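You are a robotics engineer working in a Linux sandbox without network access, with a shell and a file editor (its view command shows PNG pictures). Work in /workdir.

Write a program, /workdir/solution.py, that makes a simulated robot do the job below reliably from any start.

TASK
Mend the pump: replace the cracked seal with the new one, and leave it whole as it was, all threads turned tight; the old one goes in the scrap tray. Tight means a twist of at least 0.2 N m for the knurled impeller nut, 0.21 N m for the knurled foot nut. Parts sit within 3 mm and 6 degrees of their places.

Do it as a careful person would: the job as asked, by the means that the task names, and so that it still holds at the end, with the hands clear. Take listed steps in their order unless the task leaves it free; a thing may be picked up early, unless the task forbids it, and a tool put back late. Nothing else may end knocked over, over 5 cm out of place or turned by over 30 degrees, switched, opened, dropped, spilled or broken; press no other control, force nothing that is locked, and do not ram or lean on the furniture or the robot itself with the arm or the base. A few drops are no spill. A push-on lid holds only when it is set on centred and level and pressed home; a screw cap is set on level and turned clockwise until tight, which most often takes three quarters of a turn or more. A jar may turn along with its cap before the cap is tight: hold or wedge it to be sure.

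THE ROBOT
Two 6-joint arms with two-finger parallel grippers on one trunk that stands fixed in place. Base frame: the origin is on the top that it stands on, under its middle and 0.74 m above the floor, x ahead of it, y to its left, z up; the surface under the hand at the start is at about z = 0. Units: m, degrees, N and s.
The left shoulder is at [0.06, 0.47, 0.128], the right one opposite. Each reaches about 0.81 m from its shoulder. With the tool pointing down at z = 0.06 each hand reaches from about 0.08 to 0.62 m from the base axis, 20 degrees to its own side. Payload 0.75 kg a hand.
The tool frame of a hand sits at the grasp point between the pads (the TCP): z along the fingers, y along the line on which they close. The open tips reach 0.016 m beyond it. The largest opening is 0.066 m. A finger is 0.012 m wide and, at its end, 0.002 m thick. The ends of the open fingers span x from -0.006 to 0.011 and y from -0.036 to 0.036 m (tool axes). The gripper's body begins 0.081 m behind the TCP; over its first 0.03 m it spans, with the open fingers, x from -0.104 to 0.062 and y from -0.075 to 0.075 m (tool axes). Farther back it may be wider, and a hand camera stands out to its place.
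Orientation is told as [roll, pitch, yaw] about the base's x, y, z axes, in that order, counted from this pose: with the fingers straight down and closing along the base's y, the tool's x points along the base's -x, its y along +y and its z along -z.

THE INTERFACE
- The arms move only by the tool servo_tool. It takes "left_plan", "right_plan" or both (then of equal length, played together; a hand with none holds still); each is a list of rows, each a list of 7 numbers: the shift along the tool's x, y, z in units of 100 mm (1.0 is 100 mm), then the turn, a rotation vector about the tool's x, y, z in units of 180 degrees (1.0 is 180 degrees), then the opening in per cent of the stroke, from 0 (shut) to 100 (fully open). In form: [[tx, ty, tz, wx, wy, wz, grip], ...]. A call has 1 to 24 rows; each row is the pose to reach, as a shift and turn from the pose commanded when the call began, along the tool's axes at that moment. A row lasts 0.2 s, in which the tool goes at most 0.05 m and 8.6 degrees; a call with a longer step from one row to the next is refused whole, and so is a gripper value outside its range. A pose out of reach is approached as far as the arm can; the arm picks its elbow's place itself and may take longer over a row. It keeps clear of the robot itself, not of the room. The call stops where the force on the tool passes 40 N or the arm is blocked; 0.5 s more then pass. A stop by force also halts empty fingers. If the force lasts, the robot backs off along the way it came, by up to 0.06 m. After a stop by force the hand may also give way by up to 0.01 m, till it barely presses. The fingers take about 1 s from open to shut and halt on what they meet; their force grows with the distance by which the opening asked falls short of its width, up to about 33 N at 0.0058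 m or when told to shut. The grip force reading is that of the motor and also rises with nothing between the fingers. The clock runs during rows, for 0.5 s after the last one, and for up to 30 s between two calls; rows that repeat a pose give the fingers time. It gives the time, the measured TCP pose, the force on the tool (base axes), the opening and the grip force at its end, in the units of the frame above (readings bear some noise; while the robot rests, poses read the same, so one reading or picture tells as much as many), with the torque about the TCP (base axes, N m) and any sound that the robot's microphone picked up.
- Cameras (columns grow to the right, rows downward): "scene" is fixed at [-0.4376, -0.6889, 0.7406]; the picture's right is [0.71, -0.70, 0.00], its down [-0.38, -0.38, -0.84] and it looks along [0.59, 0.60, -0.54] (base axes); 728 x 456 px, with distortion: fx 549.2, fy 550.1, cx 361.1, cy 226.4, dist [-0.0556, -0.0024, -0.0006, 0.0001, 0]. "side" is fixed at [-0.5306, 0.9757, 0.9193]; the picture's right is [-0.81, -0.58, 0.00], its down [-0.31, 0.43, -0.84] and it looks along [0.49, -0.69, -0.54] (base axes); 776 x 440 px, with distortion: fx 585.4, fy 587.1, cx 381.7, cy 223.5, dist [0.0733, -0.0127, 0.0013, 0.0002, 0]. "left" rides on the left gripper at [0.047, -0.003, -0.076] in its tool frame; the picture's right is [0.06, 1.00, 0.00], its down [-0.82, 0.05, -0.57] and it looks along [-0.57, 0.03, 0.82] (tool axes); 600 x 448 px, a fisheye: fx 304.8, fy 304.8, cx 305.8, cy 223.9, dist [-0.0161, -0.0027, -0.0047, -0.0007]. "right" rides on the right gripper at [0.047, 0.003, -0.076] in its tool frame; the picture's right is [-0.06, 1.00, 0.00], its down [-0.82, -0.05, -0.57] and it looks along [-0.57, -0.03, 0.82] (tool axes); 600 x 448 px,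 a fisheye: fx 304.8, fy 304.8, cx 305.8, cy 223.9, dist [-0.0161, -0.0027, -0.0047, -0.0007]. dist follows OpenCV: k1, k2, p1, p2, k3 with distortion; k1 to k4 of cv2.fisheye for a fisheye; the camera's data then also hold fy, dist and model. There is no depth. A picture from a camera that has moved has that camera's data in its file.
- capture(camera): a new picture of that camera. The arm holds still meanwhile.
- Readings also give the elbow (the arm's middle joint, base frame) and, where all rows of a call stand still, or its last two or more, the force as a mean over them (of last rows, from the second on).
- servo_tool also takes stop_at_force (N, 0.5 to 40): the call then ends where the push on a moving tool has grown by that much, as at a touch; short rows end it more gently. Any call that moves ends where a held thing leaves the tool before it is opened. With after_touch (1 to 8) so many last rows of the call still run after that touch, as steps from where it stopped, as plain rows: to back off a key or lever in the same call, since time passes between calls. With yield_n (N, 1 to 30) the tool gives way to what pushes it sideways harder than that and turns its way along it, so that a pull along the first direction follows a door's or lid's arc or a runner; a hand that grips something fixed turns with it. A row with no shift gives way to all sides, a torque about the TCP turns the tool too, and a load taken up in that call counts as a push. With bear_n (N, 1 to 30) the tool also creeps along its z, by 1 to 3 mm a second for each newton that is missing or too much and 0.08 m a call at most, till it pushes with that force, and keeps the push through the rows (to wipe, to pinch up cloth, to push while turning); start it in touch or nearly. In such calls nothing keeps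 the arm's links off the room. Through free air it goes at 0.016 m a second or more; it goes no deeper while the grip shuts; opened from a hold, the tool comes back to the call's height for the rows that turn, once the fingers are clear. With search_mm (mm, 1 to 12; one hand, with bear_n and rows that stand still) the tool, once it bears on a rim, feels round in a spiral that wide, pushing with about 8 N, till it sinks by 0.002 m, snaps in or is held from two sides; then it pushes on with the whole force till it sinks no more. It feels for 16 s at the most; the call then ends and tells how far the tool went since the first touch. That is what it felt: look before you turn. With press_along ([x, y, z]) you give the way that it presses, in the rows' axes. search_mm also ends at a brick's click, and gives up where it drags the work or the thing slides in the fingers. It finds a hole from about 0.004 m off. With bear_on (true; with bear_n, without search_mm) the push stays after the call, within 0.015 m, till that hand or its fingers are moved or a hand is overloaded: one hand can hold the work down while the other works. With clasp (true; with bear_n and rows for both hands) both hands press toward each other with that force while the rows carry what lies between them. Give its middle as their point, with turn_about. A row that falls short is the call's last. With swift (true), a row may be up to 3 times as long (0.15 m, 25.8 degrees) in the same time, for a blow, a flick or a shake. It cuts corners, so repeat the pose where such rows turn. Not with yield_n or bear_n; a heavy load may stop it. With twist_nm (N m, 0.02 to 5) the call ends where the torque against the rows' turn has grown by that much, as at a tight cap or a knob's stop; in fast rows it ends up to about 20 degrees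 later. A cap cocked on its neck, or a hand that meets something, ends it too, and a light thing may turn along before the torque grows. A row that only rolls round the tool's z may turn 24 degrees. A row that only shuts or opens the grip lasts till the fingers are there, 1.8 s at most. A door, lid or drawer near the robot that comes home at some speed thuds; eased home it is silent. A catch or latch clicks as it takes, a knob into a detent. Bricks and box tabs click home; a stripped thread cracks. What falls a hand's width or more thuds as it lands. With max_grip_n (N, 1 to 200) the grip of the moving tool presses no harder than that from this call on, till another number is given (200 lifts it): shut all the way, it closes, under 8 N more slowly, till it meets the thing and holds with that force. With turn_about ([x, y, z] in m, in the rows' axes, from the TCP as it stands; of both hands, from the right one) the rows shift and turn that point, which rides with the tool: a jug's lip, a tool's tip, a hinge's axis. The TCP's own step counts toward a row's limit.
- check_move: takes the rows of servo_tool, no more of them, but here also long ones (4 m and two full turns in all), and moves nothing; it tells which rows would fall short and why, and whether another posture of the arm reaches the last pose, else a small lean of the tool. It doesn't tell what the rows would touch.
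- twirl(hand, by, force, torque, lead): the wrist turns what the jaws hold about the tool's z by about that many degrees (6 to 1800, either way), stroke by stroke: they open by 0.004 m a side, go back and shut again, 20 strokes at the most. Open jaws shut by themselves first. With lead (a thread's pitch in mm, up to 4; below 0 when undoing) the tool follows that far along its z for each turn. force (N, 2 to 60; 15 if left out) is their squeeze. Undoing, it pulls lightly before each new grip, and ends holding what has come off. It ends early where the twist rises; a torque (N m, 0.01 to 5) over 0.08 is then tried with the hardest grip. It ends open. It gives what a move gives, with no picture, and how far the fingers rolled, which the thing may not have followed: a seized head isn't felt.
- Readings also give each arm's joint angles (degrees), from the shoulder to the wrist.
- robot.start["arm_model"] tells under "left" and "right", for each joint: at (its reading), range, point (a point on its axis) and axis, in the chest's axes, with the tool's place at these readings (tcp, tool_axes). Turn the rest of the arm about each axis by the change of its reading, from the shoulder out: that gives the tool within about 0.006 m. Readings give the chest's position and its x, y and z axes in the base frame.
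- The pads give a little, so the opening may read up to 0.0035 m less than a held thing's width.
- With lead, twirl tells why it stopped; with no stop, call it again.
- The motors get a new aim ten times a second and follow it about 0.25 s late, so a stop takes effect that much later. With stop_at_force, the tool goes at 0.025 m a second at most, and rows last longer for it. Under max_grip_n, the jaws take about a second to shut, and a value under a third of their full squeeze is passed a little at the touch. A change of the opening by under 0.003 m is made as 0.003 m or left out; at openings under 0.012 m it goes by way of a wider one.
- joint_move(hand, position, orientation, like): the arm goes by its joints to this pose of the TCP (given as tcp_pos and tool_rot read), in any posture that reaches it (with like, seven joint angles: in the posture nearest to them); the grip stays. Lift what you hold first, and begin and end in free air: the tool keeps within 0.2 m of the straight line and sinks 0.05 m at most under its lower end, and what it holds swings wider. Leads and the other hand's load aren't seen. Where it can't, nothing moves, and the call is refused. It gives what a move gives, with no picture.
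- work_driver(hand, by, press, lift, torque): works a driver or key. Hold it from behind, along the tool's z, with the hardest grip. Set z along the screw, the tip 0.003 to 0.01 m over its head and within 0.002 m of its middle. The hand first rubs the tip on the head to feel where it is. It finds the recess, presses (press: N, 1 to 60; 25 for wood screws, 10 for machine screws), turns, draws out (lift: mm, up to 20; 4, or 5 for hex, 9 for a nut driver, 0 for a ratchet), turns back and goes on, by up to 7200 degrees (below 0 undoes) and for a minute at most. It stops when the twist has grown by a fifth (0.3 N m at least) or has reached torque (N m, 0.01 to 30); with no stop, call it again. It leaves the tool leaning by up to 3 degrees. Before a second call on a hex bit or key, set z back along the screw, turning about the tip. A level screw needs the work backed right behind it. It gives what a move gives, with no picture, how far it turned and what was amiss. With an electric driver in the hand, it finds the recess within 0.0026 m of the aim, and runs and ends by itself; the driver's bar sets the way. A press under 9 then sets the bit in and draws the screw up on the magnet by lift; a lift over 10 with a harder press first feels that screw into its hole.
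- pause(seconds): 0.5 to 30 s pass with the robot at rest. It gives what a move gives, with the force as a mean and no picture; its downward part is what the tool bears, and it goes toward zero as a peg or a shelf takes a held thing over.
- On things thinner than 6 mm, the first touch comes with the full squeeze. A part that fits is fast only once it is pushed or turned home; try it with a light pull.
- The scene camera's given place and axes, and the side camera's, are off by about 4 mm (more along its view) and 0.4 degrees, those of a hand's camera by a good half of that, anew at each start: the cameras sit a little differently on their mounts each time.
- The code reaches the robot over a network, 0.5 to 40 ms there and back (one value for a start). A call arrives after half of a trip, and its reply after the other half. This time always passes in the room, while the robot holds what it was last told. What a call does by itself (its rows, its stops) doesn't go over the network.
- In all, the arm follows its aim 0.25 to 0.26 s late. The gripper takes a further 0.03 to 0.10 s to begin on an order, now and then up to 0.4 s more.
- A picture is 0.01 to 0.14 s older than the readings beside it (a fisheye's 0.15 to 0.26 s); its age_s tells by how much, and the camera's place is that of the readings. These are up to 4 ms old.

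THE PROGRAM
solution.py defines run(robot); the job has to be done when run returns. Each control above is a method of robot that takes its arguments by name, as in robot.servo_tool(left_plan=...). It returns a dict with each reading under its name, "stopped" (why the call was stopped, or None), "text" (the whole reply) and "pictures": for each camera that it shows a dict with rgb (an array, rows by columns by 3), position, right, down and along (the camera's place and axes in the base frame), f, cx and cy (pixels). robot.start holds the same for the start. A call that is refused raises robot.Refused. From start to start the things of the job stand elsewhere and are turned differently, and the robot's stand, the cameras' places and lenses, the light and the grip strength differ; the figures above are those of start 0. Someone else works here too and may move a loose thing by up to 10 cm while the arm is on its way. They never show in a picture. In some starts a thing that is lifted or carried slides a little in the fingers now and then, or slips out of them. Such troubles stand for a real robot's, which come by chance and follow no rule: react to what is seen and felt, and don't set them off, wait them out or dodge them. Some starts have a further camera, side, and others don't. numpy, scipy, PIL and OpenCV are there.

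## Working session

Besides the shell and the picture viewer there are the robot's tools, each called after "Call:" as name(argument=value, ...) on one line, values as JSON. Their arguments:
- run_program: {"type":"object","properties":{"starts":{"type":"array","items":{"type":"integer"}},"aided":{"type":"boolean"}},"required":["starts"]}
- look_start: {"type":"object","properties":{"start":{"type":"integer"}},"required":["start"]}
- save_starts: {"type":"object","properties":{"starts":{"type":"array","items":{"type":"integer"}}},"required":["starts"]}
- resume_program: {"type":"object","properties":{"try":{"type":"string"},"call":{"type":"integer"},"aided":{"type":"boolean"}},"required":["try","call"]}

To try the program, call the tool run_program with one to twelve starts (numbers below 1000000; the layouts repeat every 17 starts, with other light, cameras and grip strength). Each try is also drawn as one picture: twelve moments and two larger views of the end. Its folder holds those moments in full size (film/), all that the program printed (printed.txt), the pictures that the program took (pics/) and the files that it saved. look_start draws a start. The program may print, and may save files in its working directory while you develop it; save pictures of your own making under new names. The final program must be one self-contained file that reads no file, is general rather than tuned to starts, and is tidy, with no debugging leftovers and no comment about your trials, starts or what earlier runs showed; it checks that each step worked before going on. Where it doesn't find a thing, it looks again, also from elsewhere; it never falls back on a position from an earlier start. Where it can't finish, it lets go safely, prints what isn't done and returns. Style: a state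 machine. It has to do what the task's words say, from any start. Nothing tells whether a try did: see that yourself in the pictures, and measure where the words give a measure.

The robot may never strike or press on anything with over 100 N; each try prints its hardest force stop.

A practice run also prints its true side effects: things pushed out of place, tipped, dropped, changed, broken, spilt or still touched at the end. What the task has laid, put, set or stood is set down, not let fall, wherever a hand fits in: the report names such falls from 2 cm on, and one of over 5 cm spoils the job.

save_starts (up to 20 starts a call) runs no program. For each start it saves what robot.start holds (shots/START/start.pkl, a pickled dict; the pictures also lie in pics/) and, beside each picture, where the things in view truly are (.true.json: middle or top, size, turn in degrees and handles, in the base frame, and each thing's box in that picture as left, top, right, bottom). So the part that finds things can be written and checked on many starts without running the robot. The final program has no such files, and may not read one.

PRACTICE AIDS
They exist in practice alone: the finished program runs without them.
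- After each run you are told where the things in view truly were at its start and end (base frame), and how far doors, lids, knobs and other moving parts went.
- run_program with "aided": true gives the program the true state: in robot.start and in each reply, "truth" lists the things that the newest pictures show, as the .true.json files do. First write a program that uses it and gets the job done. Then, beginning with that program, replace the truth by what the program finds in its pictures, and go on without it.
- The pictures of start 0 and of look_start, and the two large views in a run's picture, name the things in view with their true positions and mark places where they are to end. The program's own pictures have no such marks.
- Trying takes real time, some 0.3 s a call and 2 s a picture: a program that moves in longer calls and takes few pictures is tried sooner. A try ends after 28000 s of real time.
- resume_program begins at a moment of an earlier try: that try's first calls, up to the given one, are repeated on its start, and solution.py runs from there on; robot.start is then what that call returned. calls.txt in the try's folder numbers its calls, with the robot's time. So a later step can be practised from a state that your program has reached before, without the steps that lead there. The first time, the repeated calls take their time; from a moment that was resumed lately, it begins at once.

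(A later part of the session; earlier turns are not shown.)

View /workdir/v/a.png

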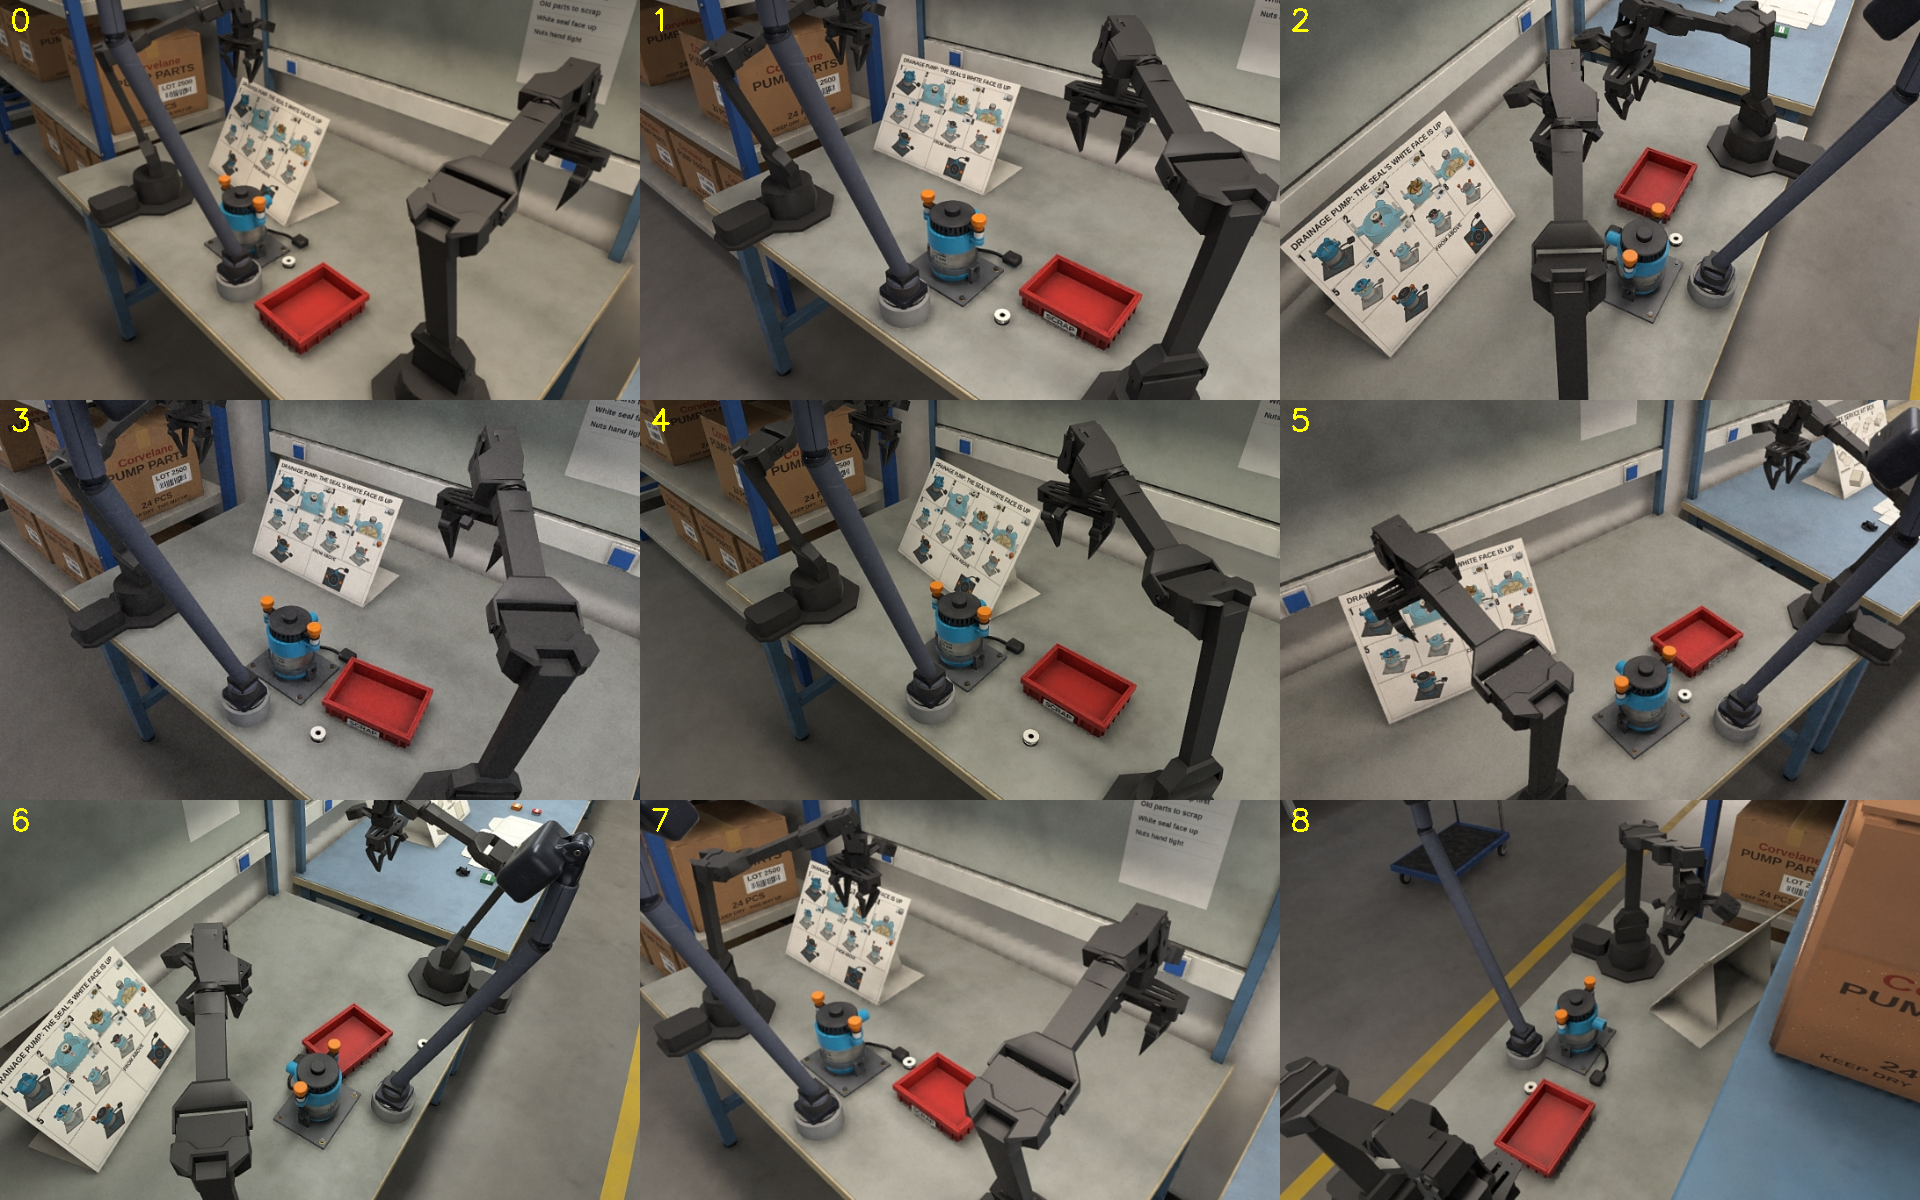

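View /workdir/v/b.png

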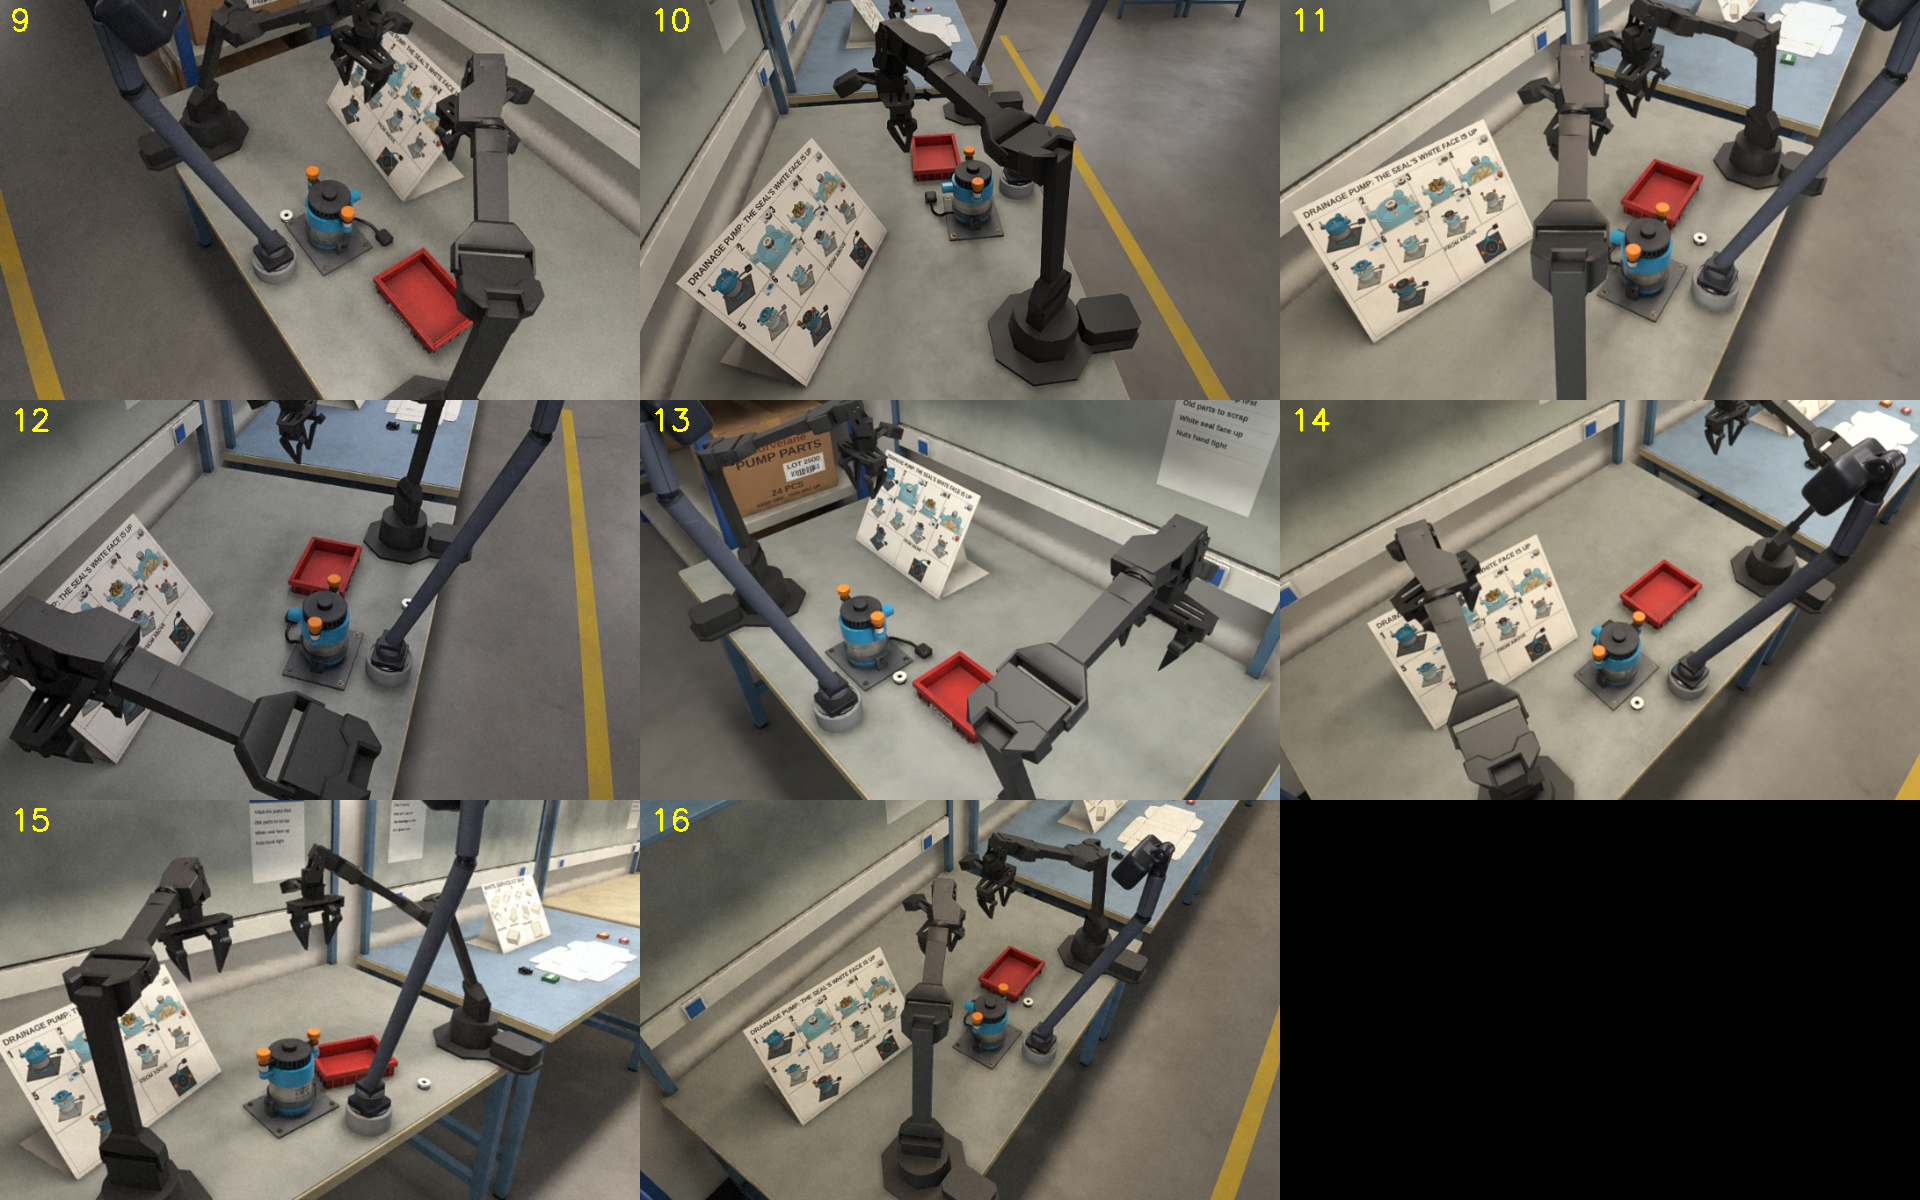

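```bash
cd /workdir; python3 -c "
import pickle,cv2,numpy as np
ims=[]
for s in [0,4,7,8,13,14,15,5,9]:
    d=pickle.load(open(f'shots/{s}/start.pkl','rb'))
    im=d['pictures']['left']['rgb'][::-1,::-1,::-1].copy()
    cv2.putText(im,str(s),(10,30),0,1,(0,255,255),2)
    ims.append(im)
cv2.imwrite('v/a.png',np.vstack([np.hstack(ims[i*3:i*3+3]) for i in range(3)]))
"
```

```text
(no output)
```

View /workdir/v/a.png

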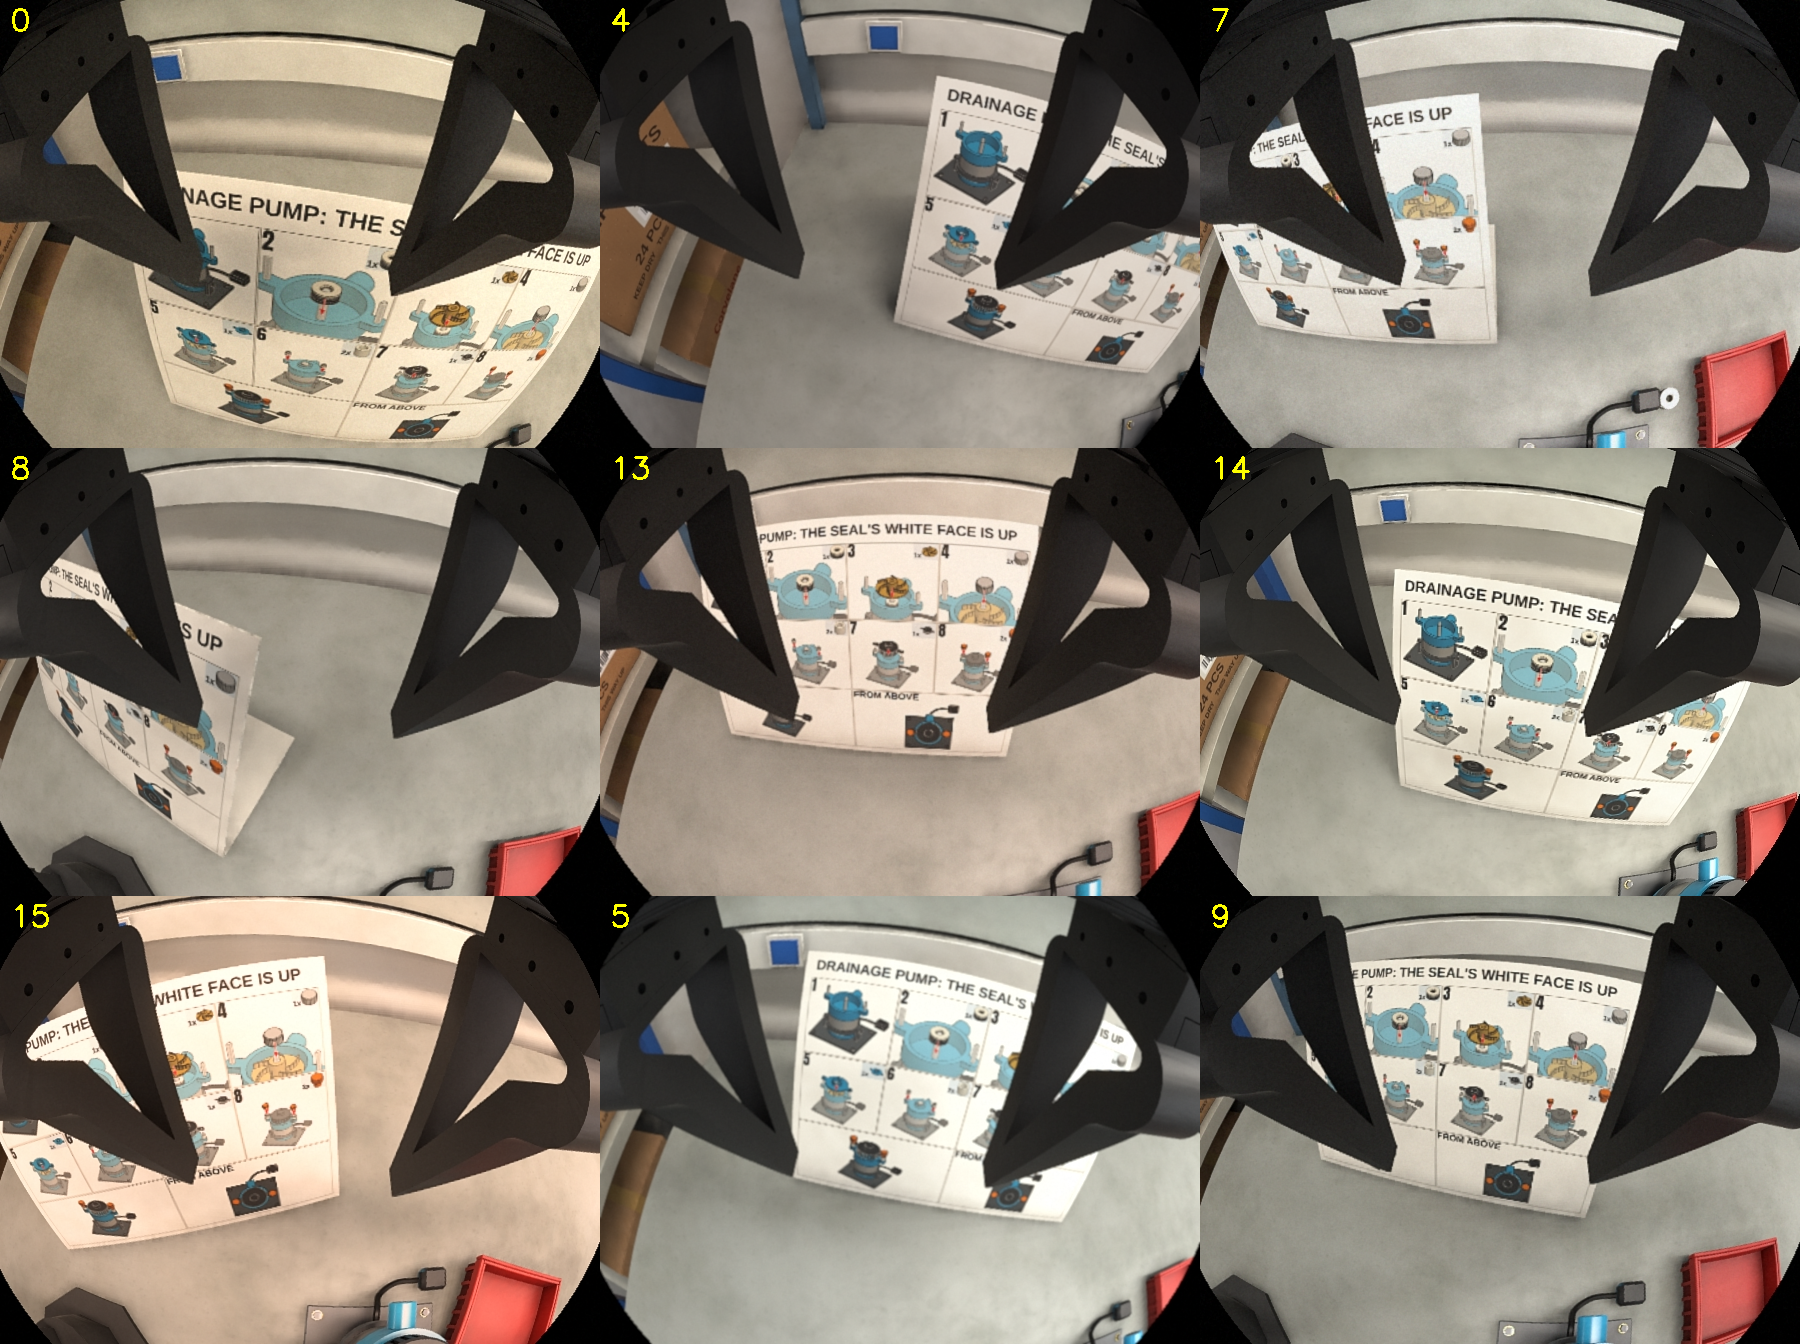

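```bash
cd /workdir; cat > base.py <<'EOF'
import numpy as np, cv2, pickle, time
from scipy.spatial.transform import Rotation as Rot
R0=np.diag([-1.,1.,-1.])
def rpy2R(r): return Rot.from_euler('xyz',r,degrees=True).as_matrix()@R0
def R2rpy(R): return Rot.from_matrix(R@R0.T).as_euler('xyz',degrees=True)
def rv(R): return Rot.from_matrix(R).as_rotvec()
def ex(v): return Rot.from_rotvec(v).as_matrix()
class Arm:
    def __init__(s,robot,side):
        s.robot=robot; s.side=side; s.r=robot.start
        s.p,s.R=s.read(); s.grip=100
    def read(s):
        return np.array(s.r[s.side+'_tcp_pos']),rpy2R(s.r[s.side+'_tool_rot'])
    def go(s,p=None,R=None,grip=None,step=0.04,n=None,hold=0,**kw):
        p=s.p if p is None else np.array(p,float); R=s.R if R is None else R
        if grip is not None: s.grip=grip
        d=p-s.p; w=rv(s.R.T@R)
        N=n or max(1,int(np.ceil(max(np.linalg.norm(d)/step,np.degrees(np.linalg.norm(w))/8.0))))
        p0,Rs=s.p.copy(),s.R.copy(); k=0
        while k<N:
            m=min(24-hold,N-k); rows=[]
            for i in range(k+1,k+m+1):
                pi=p0+d*i/N; Ri=Rs@ex(w*i/N)
                rows.append([*(s.R.T@(pi-s.p)*10),*(rv(s.R.T@Ri)/np.pi),s.grip])
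            rows+= [rows[-1]]*hold
            s.r=s.robot.servo_tool(**{s.side+'_plan':[[float(x) for x in r] for r in rows]},**kw)
            s.p,s.R=pi,Ri; k+=m
            if s.r['stopped']:
                print('STOP',s.r['stopped']); break
        return s.r
    def show(s,tag=''):
        p,R=s.read(); r=s.r; k=s.side
        print(tag,'t',r['t'],'cmd',np.round(s.p,4),np.round(R2rpy(s.R),1),'err mm',np.round((p-s.p)*1000,1),'rot',np.round(np.degrees(rv(R@s.R.T)),1),'F',r[k+'_contact_force'],'T',r[k+'_torque'],'w',r[k+'_grip_width'],r[k+'_grasp_force'],'q',r[k+'_joint angles'])
EOF
cat > solution.py <<'EOF'
exec(open('/workdir/base.py').read())
def run(robot):
    print(robot.start['truth'])
    print([m for m in dir(robot) if not m.startswith('_')])
    L=Arm(robot,'left'); log=[]
    def cap(tag):
        r=robot.capture(camera='left'); log.append((tag,r)); L.show(tag); return r
    L.go([0.25,0.1,0.33],rpy2R([0,0,0])); print(L.r['text']); print(L.r.keys(), L.r['pictures'].keys())
    r=cap('a'); print(r['text']); print(r.keys()); print(r.get('truth'))
    for yaw in [-80,-40,0,-120,-160]:
        L.go([0.145,0.1,0.26],rpy2R([0,0,yaw])); cap('y%d'%yaw)
    L.go([0.145,0.1,0.26],rpy2R([0,0,-80])); cap('b')
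    L.go([0.145,0.1,0.21]); cap('c')
    L.go([0.145,0.166,0.21]); cap('d')
    L.go([0.145,0.034,0.21]); cap('e')
    L.go([0.145,0.034,0.21],grip=0,hold=4); cap('f')
    pickle.dump(log,open('log.pkl','wb'))
EOF
```

```text
(no output)
```

Call:
run_program(starts=[13], aided=true)

```text
start 13: the program ran to its end; ended at 21 s after 22 calls; force stops 0; side effects: none; picture: runs/002_start13/film.png
truly, at the start (base frame, m): new seal middle [0.156, -0.009, 0.007], turned -29.0 degrees; suction plate middle [0.145, 0.1, 0.134], turned -90.0 degrees; strainer basket middle [0.145, 0.1, 0.15], turned -90.0 degrees; stud spacer middle [0.145, 0.166, 0.137], turned -90.0 degrees; stud spacer middle [0.145, 0.034, 0.137], turned -90.0 degrees; knurled foot nut middle [0.145, 0.166, 0.161], turned -90.0 degrees; knurled foot nut middle [0.145, 0.034, 0.161], turned -90.0 degrees; scrap tray top [0.22, -0.16, 0.008], turned -90.0 degrees; drainage pump leaflet middle [0.512, 0.357, 0.133], turned -92.0 degrees; scrap tray middle [0.22, -0.16, 0.022], turned -90.0 degrees
truly, at the end (base frame, m): new seal middle [0.156, -0.009, 0.007], turned -29.0 degrees; suction plate middle [0.145, 0.1, 0.134], turned -90.0 degrees; strainer basket middle [0.145, 0.1, 0.15], turned -90.0 degrees; stud spacer middle [0.145, 0.166, 0.137], turned -90.0 degrees; stud spacer middle [0.145, 0.034, 0.137], turned -90.0 degrees; knurled foot nut middle [0.145, 0.166, 0.161], turned -90.0 degrees; knurled foot nut middle [0.145, 0.034, 0.161], turned -90.0 degrees; scrap tray top [0.22, -0.16, 0.008], turned -90.0 degrees; scrap tray middle [0.22, -0.16, 0.022], turned -90.0 degrees
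ot_top_z': [0.148, 0.174]}, {'name': 'knurled foot nut', 'centre': [0.145, 0.034, 0.161], 'size': [0.028, 0.028, 0.026], 'yaw': -90.0, 'tilt': 0, 'foot_top_z': [0.148, 0.174]}, {'name': 'scrap tray', 'top': [0.22, -0.16, 0.008], 'size': [0.164, 0.114], 'yaw': -90.0}, {'name': 'scrap tray', 'centre': [0.22, -0.16, 0.022], 'size': [0.18, 0.13, 0.044], 'yaw': -90.0, 'tilt': 0, 'foot_top_z': [0.0, 0.044]}, {'name': 'drainage pump leaflet', 'centre': [0.512, 0.357, 0.133], 'size': [0.42, 0.193, 0.265], 'yaw': -92.0, 'tilt': 0, 'foot_top_z': [0.0, 0.265]}]
y-80 t 4.3 cmd [0.145 0.1   0.26 ] [  0.   0. -80.] err mm [ 2.2 -1.7 -5.1] rot [ 1.1 -0.2  0.3] F [2.1, -12.2, 4.7] T [0.27, 0.01, -0.02] w 0.0659 0.0 q [77.1, 5.3, 0.0, 78.3, -0.5, 97.4, -2.8]
y-40 t 6.1 cmd [0.145 0.1   0.26 ] [  0.   0. -40.] err mm [ 2.  -1.5 -5.5] rot [ 0.9 -0.3 -0.1] F [2.3, -10.1, 4.1] T [0.26, 0.06, -0.05] w 0.0659 0.1 q [77.1, 5.2, 0.0, 78.5, -0.5, 97.2, 36.9]
y0 t 7.7 cmd [0.145 0.1   0.26 ] [-0.  0.  0.] err mm [ 1.9 -1.4 -5.5] rot [ 1.  -0.3 -0.3] F [3.3, -10.5, 4.0] T [0.27, 0.06, -0.01] w 0.0659 0.2 q [77.1, 5.2, 0.0, 78.5, -0.5, 97.2, 76.7]
y-120 t 11.2 cmd [0.145 0.1   0.26 ] [   0.    0. -120.] err mm [ 0.8 -1.3 -5.7] rot [ 1.  -0.3  0.2] F [2.2, -8.4, 3.4] T [0.22, 0.05, -0.01] w 0.0659 0.0 q [77.2, 5.1, 0.0, 78.7, -0.5, 97.1, -42.7]
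y-160 t 13.0 cmd [0.145 0.1   0.26 ] [   0.    0. -160.] err mm [ 0.7 -0.4 -5.7] rot [ 1.2 -0.3  0.1] F [-0.3, 2.6, -4.3] T [-0.36, 0.07, -0.01] w 0.0659 0.1 q [77.3, 5.1, 0.0, 78.7, -0.6, 97.3, -82.7]
b t 15.7 cmd [0.145 0.1   0.26 ] [  0.   0. -80.] err mm [ 0.8 -0.9 -5.4] rot [ 1.  -0.3 -0.4] F [2.1, -9.4, 4.5] T [0.32, 0.05, -0.02] w 0.0659 0.1 q [77.3, 5.1, 0.0, 78.7, -0.6, 97.2, -3.2]
c t 16.7 cmd [0.145 0.1   0.21 ] [  0.   0. -80.] err mm [ 0.8 -1.2 -5.3] rot [ 1.1 -0.3 -0.1] F [2.5, -11.0, 2.8] T [0.21, 0.06, 0.0] w 0.0659 0.0 q [77.3, 4.9, 0.0, 88.4, -0.6, 87.7, -2.8]
d t 17.7 cmd [0.145 0.166 0.21 ] [  0.   0. -80.] err mm [ 0. -2. -3.] rot [ 0.7 -0.4  0.2] F [2.4, -7.4, 3.9] T [0.26, 0.07, 0.01] w 0.0659 0.1 q [74.8, -7.3, 0.0, 102.4, -0.6, 85.5, -5.0]
e t 19.0 cmd [0.145 0.034 0.21 ] [  0.   0. -80.] err mm [ 1.5  2.3 -2.9] rot [ 0.4 -0.5 -0. ] F [-1.9, 10.6, -3.4] T [-0.25, -0.07, -0.05] w 0.0659 0.1 q [79.0, 16.7, 0.0, 71.7, -0.6, 91.9, -1.1]
f t 21.4 cmd [0.145 0.034 0.21 ] [  0.   0. -80.] err mm [ 1.7  1.  -2.4] rot [ 0.5 -0.5 -0. ] F [-0.3, 4.2, -0.5] T [0.2, 0.14, -0.05] w 0.0 26.2 q [79.0, 17.1, 0.0, 71.0, -0.6, 92.4, -1.1]
```

```bash
cd /workdir; ls runs/002_start13 runs/002_start13/pics | head -80 | tr '\n' ' '; cut -c1-420 runs/002_start13/printed.txt | head -60 | grep -v "^right"; head -5 runs/002_start13/calls.txt | cut -c1-300
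```

```text
runs/002_start13: calls.txt film film.png log.pkl pics printed.txt solution.py  runs/002_start13/pics: 000_left.json 000_left.png 000_right.json 000_right.png 000_scene.json 000_scene.png 000_side.json 000_side.png 002_left.json 002_left.png 004_left.json 004_left.png 007_left.json 007_left.png 009_left.json 009_left.png 012_left.json 012_left.png 014_left.json 014_left.png 016_left.json 016_left.png 019_left.json 019_left.png 021_left.json 021_left.png 023_left.json 023_left.png 025_left.json 025_left.png [{'name': 'new seal', 'centre': [0.156, -0.009, 0.007], 'size': [0.03, 0.03, 0.014], 'yaw': -29.0, 'tilt': 0, 'foot_top_z': [0.0, 0.014]}, {'name': 'suction plate', 'centre': [0.145, 0.1, 0.134], 'size': [0.154, 0.104, 0.02], 'yaw': -90.0, 'tilt': 0, 'foot_top_z': [0.124, 0.144]}, {'name': 'strainer basket', 'centre': [0.145, 0.1, 0.15], 'size': [0.154, 0.092, 0.039], 'yaw': -90.0, 'tilt': 0, 'foot_top_z': [0.13, 0.1
['Refused', 'start']
t: 1.6
left_tcp_pos: [0.25, 0.1008, 0.329]
left_tool_rot: [0.5, 0.0, -0.3]
left_contact_force: [-5.0, 10.2, -9.9]
left_torque: [-0.22, 0.0, -0.06]
left_grip_width: 0.0659
left_grasp_force: 0.0
left_joint angles: [62.9, 17.7, 0.0, 46.0, -0.2, 116.8, 62.4]
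left_elbow: [0.1271, 0.338, 0.3959]
left joints allow a turn about the tool's z of: [230.0, -110.0]
chest position: [0.0001, -0.0001, 0.128]
chest axes: [[1.0, 0.0, 0.0], [0.0, 1.0, 0.0], [0.0, 0.0, 1.0]]
dict_keys(['stopped', 'text', 't', 'left_tcp_pos', 'left_tool_rot', 'left_contact_force', 'left_torque', 'left_grip_width', 'left_grasp_force', 'left_joint angles', 'left_elbow', 'right_tcp_pos', 'right_tool_rot', 'right_contact_force', 'right_torque', 'right_grip_width', 'right_grasp_force', 'right_joint angles', 'right_elbow', "left joints allow a turn about the tool's z of", 'chest position', 'chest axes', 'truth'
a t 1.6 cmd [0.25 0.1  0.33] [0. 0. 0.] err mm [ 0.   0.8 -1. ] rot [ 0.5 -0.  -0.3] F [-5.0, 10.2, -9.9] T [-0.22, 0.0, -0.06] w 0.0659 0.0 q [62.9, 17.7, 0.0, 46.0, -0.2, 116.8, 62.4]
taken
dict_keys(['stopped', 'text', 'taken', 'truth', 'pictures'])
[{'name': 'new seal', 'centre': [0.156, -0.009, 0.007], 'size': [0.03, 0.03, 0.014], 'yaw': -29.0, 'tilt': 0, 'foot_top_z': [0.0, 0.014]}, {'name': 'suction plate', 'centre': [0.145, 0.1, 0.134], 'size': [0.154, 0.104, 0.02], 'yaw': -90.0, 'tilt': 0, 'foot_top_z': [0.124, 0.144]}, {'name': 'strainer basket', 'centre': [0.145, 0.1, 0.15], 'size': [0.154, 0.092, 0.039], 'yaw': -90.0, 'tilt': 0, 'foot_top_z': [0.13, 0.1
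y-80 t 4.3 cmd [0.145 0.1   0.26 ] [  0.   0. -80.] err mm [ 2.2 -1.7 -5.1] rot [ 1.1 -0.2  0.3] F [2.1, -12.2, 4.7] T [0.27, 0.01, -0.02] w 0.0659 0.0 q [77.1, 5.3, 0.0, 78.3, -0.5, 97.4, -2.8]
y-40 t 6.1 cmd [0.145 0.1   0.26 ] [  0.   0. -40.] err mm [ 2.  -1.5 -5.5] rot [ 0.9 -0.3 -0.1] F [2.3, -10.1, 4.1] T [0.26, 0.06, -0.05] w 0.0659 0.1 q [77.1, 5.2, 0.0, 78.5, -0.5, 97.2, 36.9]
y0 t 7.7 cmd [0.145 0.1   0.26 ] [-0.  0.  0.] err mm [ 1.9 -1.4 -5.5] rot [ 1.  -0.3 -0.3] F [3.3, -10.5, 4.0] T [0.27, 0.06, -0.01] w 0.0659 0.2 q [77.1, 5.2, 0.0, 78.5, -0.5, 97.2, 76.7]
y-120 t 11.2 cmd [0.145 0.1   0.26 ] [   0.    0. -120.] err mm [ 0.8 -1.3 -5.7] rot [ 1.  -0.3  0.2] F [2.2, -8.4, 3.4] T [0.22, 0.05, -0.01] w 0.0659 0.0 q [77.2, 5.1, 0.0, 78.7, -0.5, 97.1, -42.7]
y-160 t 13.0 cmd [0.145 0.1   0.26 ] [   0.    0. -160.] err mm [ 0.7 -0.4 -5.7] rot [ 1.2 -0.3  0.1] F [-0.3, 2.6, -4.3] T [-0.36, 0.07, -0.01] w 0.0659 0.1 q [77.3, 5.1, 0.0, 78.7, -0.6, 97.3, -82.7]
b t 15.7 cmd [0.145 0.1   0.26 ] [  0.   0. -80.] err mm [ 0.8 -0.9 -5.4] rot [ 1.  -0.3 -0.4] F [2.1, -9.4, 4.5] T [0.32, 0.05, -0.02] w 0.0659 0.1 q [77.3, 5.1, 0.0, 78.7, -0.6, 97.2, -3.2]
c t 16.7 cmd [0.145 0.1   0.21 ] [  0.   0. -80.] err mm [ 0.8 -1.2 -5.3] rot [ 1.1 -0.3 -0.1] F [2.5, -11.0, 2.8] T [0.21, 0.06, 0.0] w 0.0659 0.0 q [77.3, 4.9, 0.0, 88.4, -0.6, 87.7, -2.8]
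d t 17.7 cmd [0.145 0.166 0.21 ] [  0.   0. -80.] err mm [ 0. -2. -3.] rot [ 0.7 -0.4  0.2] F [2.4, -7.4, 3.9] T [0.26, 0.07, 0.01] w 0.0659 0.1 q [74.8, -7.3, 0.0, 102.4, -0.6, 85.5, -5.0]
e t 19.0 cmd [0.145 0.034 0.21 ] [  0.   0. -80.] err mm [ 1.5  2.3 -2.9] rot [ 0.4 -0.5 -0. ] F [-1.9, 10.6, -3.4] T [-0.25, -0.07, -0.05] w 0.0659 0.1 q [79.0, 16.7, 0.0, 71.7, -0.6, 91.9, -1.1]
f t 21.4 cmd [0.145 0.034 0.21 ] [  0.   0. -80.] err mm [ 1.7  1.  -2.4] rot [ 0.5 -0.5 -0. ] F [-0.3, 4.2, -0.5] T [0.2, 0.14, -0.05] w 0.0 26.2 q [79.0, 17.1, 0.0, 71.0, -0.6, 92.4, -1.1]
1 1.6 s servo_tool
2 1.6 s capture
3 4.3 s servo_tool
4 4.3 s capture
5 6.1 s servo_tool
```

```bash
cd /workdir; cat > mont.py <<'EOF'
import sys,cv2,numpy as np,glob,os
def mont(ims,out,cols=3,scale=1.0,labels=None):
    L=[]
    h=max(i.shape[0] for i in ims); w=max(i.shape[1] for i in ims)
    for k,im in enumerate(ims):
        c=np.zeros((h,w,3),np.uint8); c[:im.shape[0],:im.shape[1]]=im
        c=cv2.resize(c,None,fx=scale,fy=scale,interpolation=cv2.INTER_AREA if scale<1 else cv2.INTER_CUBIC)
        if labels: cv2.putText(c,str(labels[k]),(5,20),0,0.6,(0,255,255),2)
        L.append(c)
    while len(L)%cols: L.append(L[0]*0)
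    cv2.imwrite(out,np.vstack([np.hstack(L[i:i+cols]) for i in range(0,len(L),cols)]))
if __name__=='__main__':
    cols=int(sys.argv[1]); sc=float(sys.argv[2]); fs=sys.argv[3:]
    mont([cv2.imread(f) for f in fs],'v/a.png',cols,sc,[os.path.basename(f)[:-4] for f in fs])
EOF
python3 mont.py 3 1 runs/002_start13/pics/0{04,07,09,12,14,19,21,23,25}_left.png
```

```text
(no output)
```

View /workdir/v/a.png

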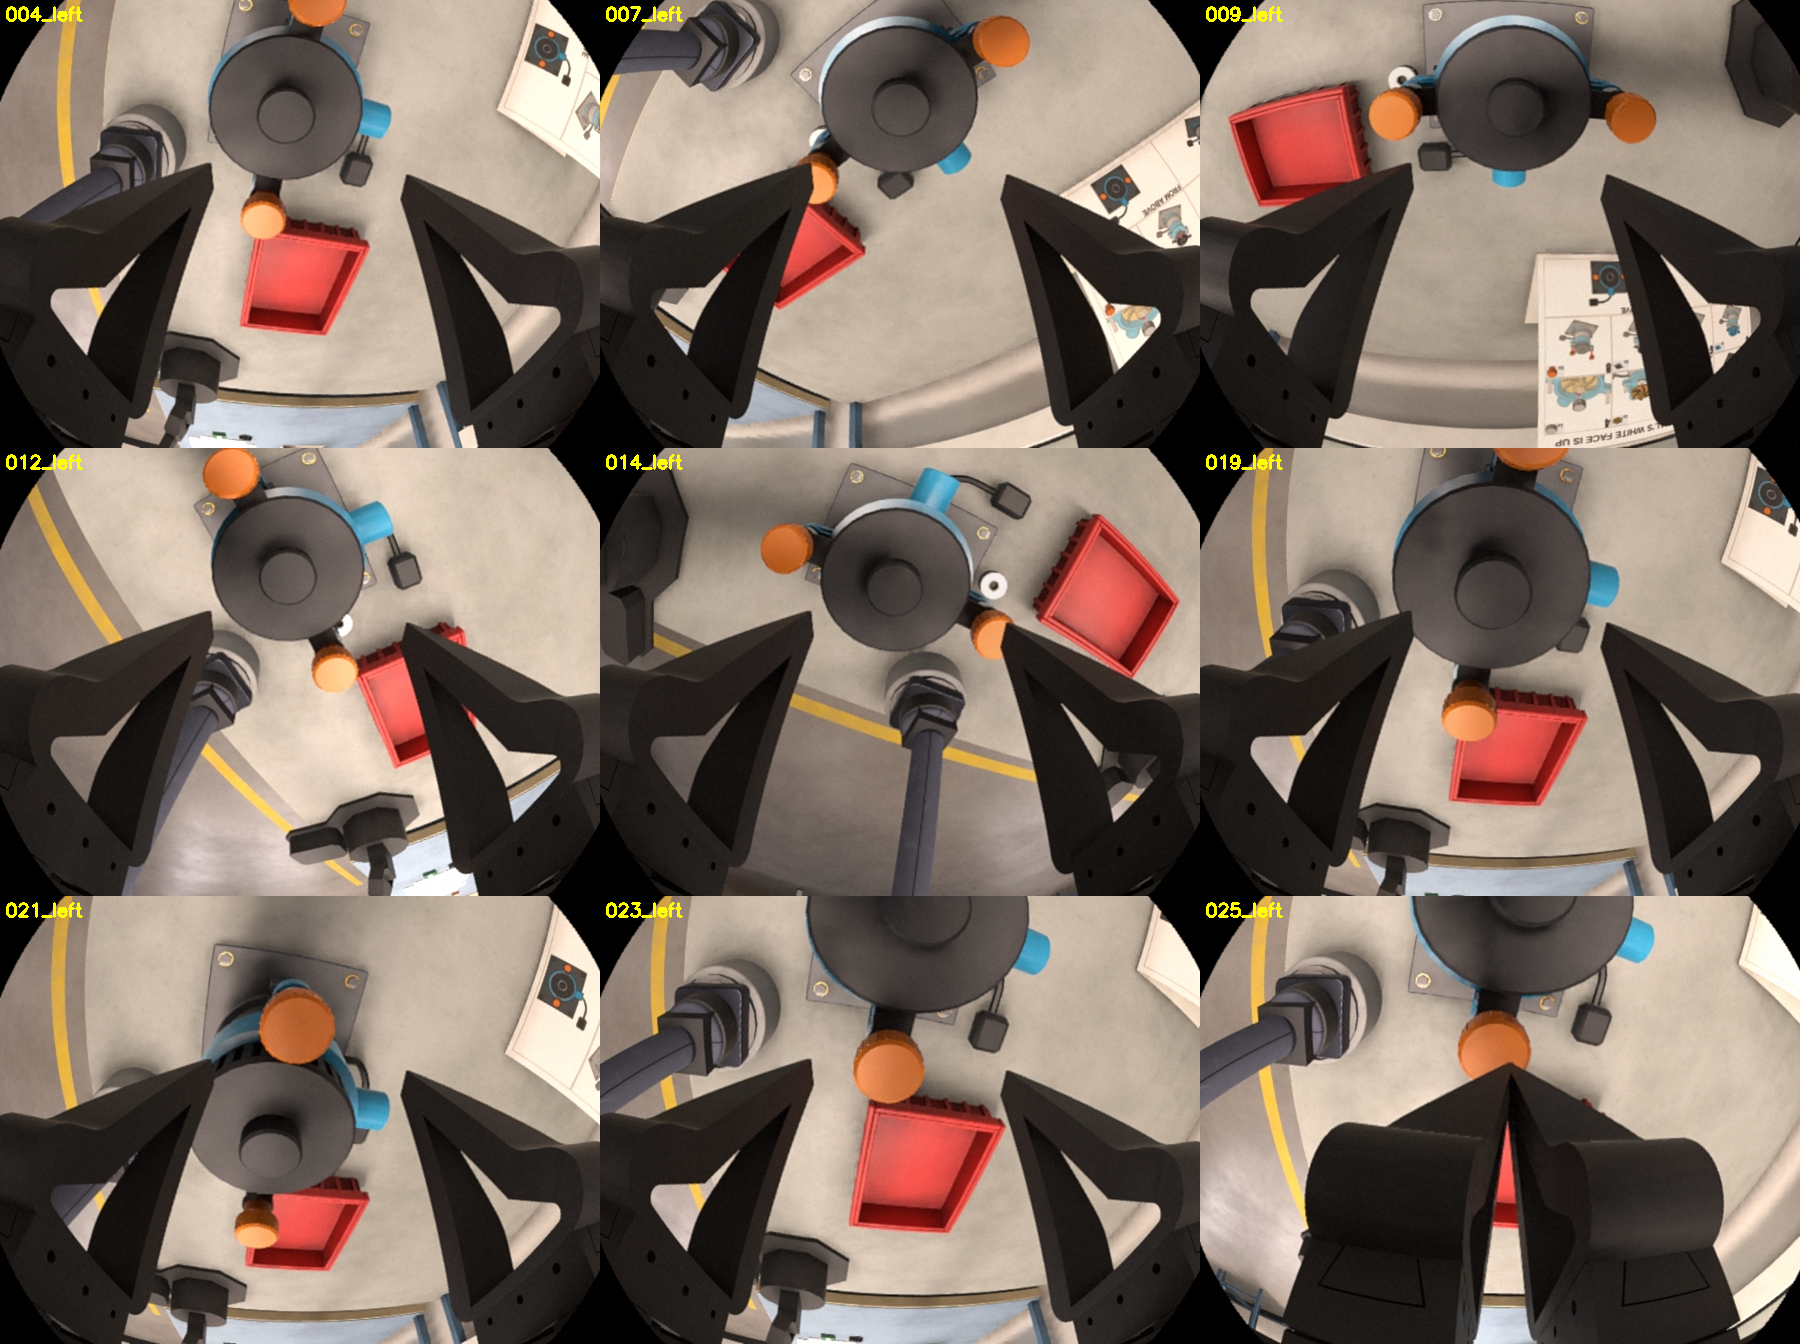

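```bash
cd /workdir; cat > solution.py <<'EOF'
exec(open('/workdir/base.py').read())
def run(robot):
    L=Arm(robot,'left'); R=Arm(robot,'right'); log=[]
    def cap(A,tag):
        A.go(hold=1)
        r=robot.capture(camera=A.side); log.append((tag,A.side,r['pictures'][A.side],{k:v for k,v in A.r.items() if k not in('pictures','text')},A.p,A.R)); return r
    L.go([0.25,0.2,0.33],rpy2R([0,0,0]))
    L.go([0.145,0.1,0.28],rpy2R([0,0,-80]))
    for p,r in [([0.145,0.1,0.28],[0,0,-80]),([0.145,0.14,0.28],[0,0,-80]),([0.145,0.24,0.24],[0,0,-90]),([0.145,0.24,0.13],[0,0,-90]),([0.145,0.24,0.06],[0,0,-90]),([0.145,0.24,0.06],[0,-25,-90]),([0.145,0.24,0.13],[0,-25,-90]),
       ([0.25,0.22,0.13],[0,0,-135]),([0.27,0.1,0.13],[0,0,-179]),([0.26,0.1,0.08],[0,-25,-179]),([0.26,0.1,0.2],[0,0,-179]),([0.2,0.1,0.26],[0,0,-179]),([0.145,0.1,0.26],[0,0,-179]),([0.145,0.1,0.26],[0,0,-90]),([0.145,0.1,0.26],[0,0,0]),([0.1,0.1,0.26],[0,0,0]),([0.1,0.2,0.26],[0,0,-30]),([0.06,0.2,0.14],[0,0,-45]),([0.06,0.2,0.26],[0,0,-45]),([0.145,0.1,0.33],[0,0,-45]),([0.145,0.03,0.26],[0,0,-45])]:
        L.go(p,rpy2R(r)); cap(L,'x')
    pickle.dump(log,open('log.pkl','wb'))
EOF
```

```text
(no output)
```

Call:
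run_program(starts=[13])

```text
start 13: the program ran to its end; ended at 53 s after 65 calls; force stops 0; side effects: none; picture: runs/003_start13/film.png
truly, at the start (base frame, m): new seal middle [0.156, -0.009, 0.007], turned -29.0 degrees; suction plate middle [0.145, 0.1, 0.134], turned -90.0 degrees; strainer basket middle [0.145, 0.1, 0.15], turned -90.0 degrees; stud spacer middle [0.145, 0.166, 0.137], turned -90.0 degrees; stud spacer middle [0.145, 0.034, 0.137], turned -90.0 degrees; knurled foot nut middle [0.145, 0.166, 0.161], turned -90.0 degrees; knurled foot nut middle [0.145, 0.034, 0.161], turned -90.0 degrees; scrap tray top [0.22, -0.16, 0.008], turned -90.0 degrees; drainage pump leaflet middle [0.512, 0.357, 0.133], turned -92.0 degrees; scrap tray middle [0.22, -0.16, 0.022], turned -90.0 degrees
truly, at the end (base frame, m): new seal middle [0.156, -0.009, 0.007], turned -29.0 degrees; suction plate middle [0.145, 0.1, 0.134], turned -90.0 degrees; strainer basket middle [0.145, 0.1, 0.15], turned -90.0 degrees; stud spacer middle [0.145, 0.166, 0.137], turned -90.0 degrees; stud spacer middle [0.145, 0.034, 0.137], turned -90.0 degrees; knurled foot nut middle [0.145, 0.166, 0.161], turned -90.0 degrees; knurled foot nut middle [0.145, 0.034, 0.161], turned -90.0 degrees; scrap tray top [0.22, -0.16, 0.008], turned -90.0 degrees; scrap tray middle [0.22, -0.16, 0.022], turned -90.0 degrees
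```

```bash
cd /workdir; cat > ld.py <<'EOF'
import pickle,cv2,numpy as np
from mont import mont
def load(run): 
    import glob
    return pickle.load(open(glob.glob(f'runs/{run:03d}_*/log.pkl')[0],'rb'))
EOF
python3 -c "
from ld import *
log=load(3)
idx=[2,3,4,6,8,9]
mont([log[i][2]['rgb'][::-1,::-1,::-1].copy() for i in idx],'v/a.png',3,1,idx)"
```

```text
(no output)
```

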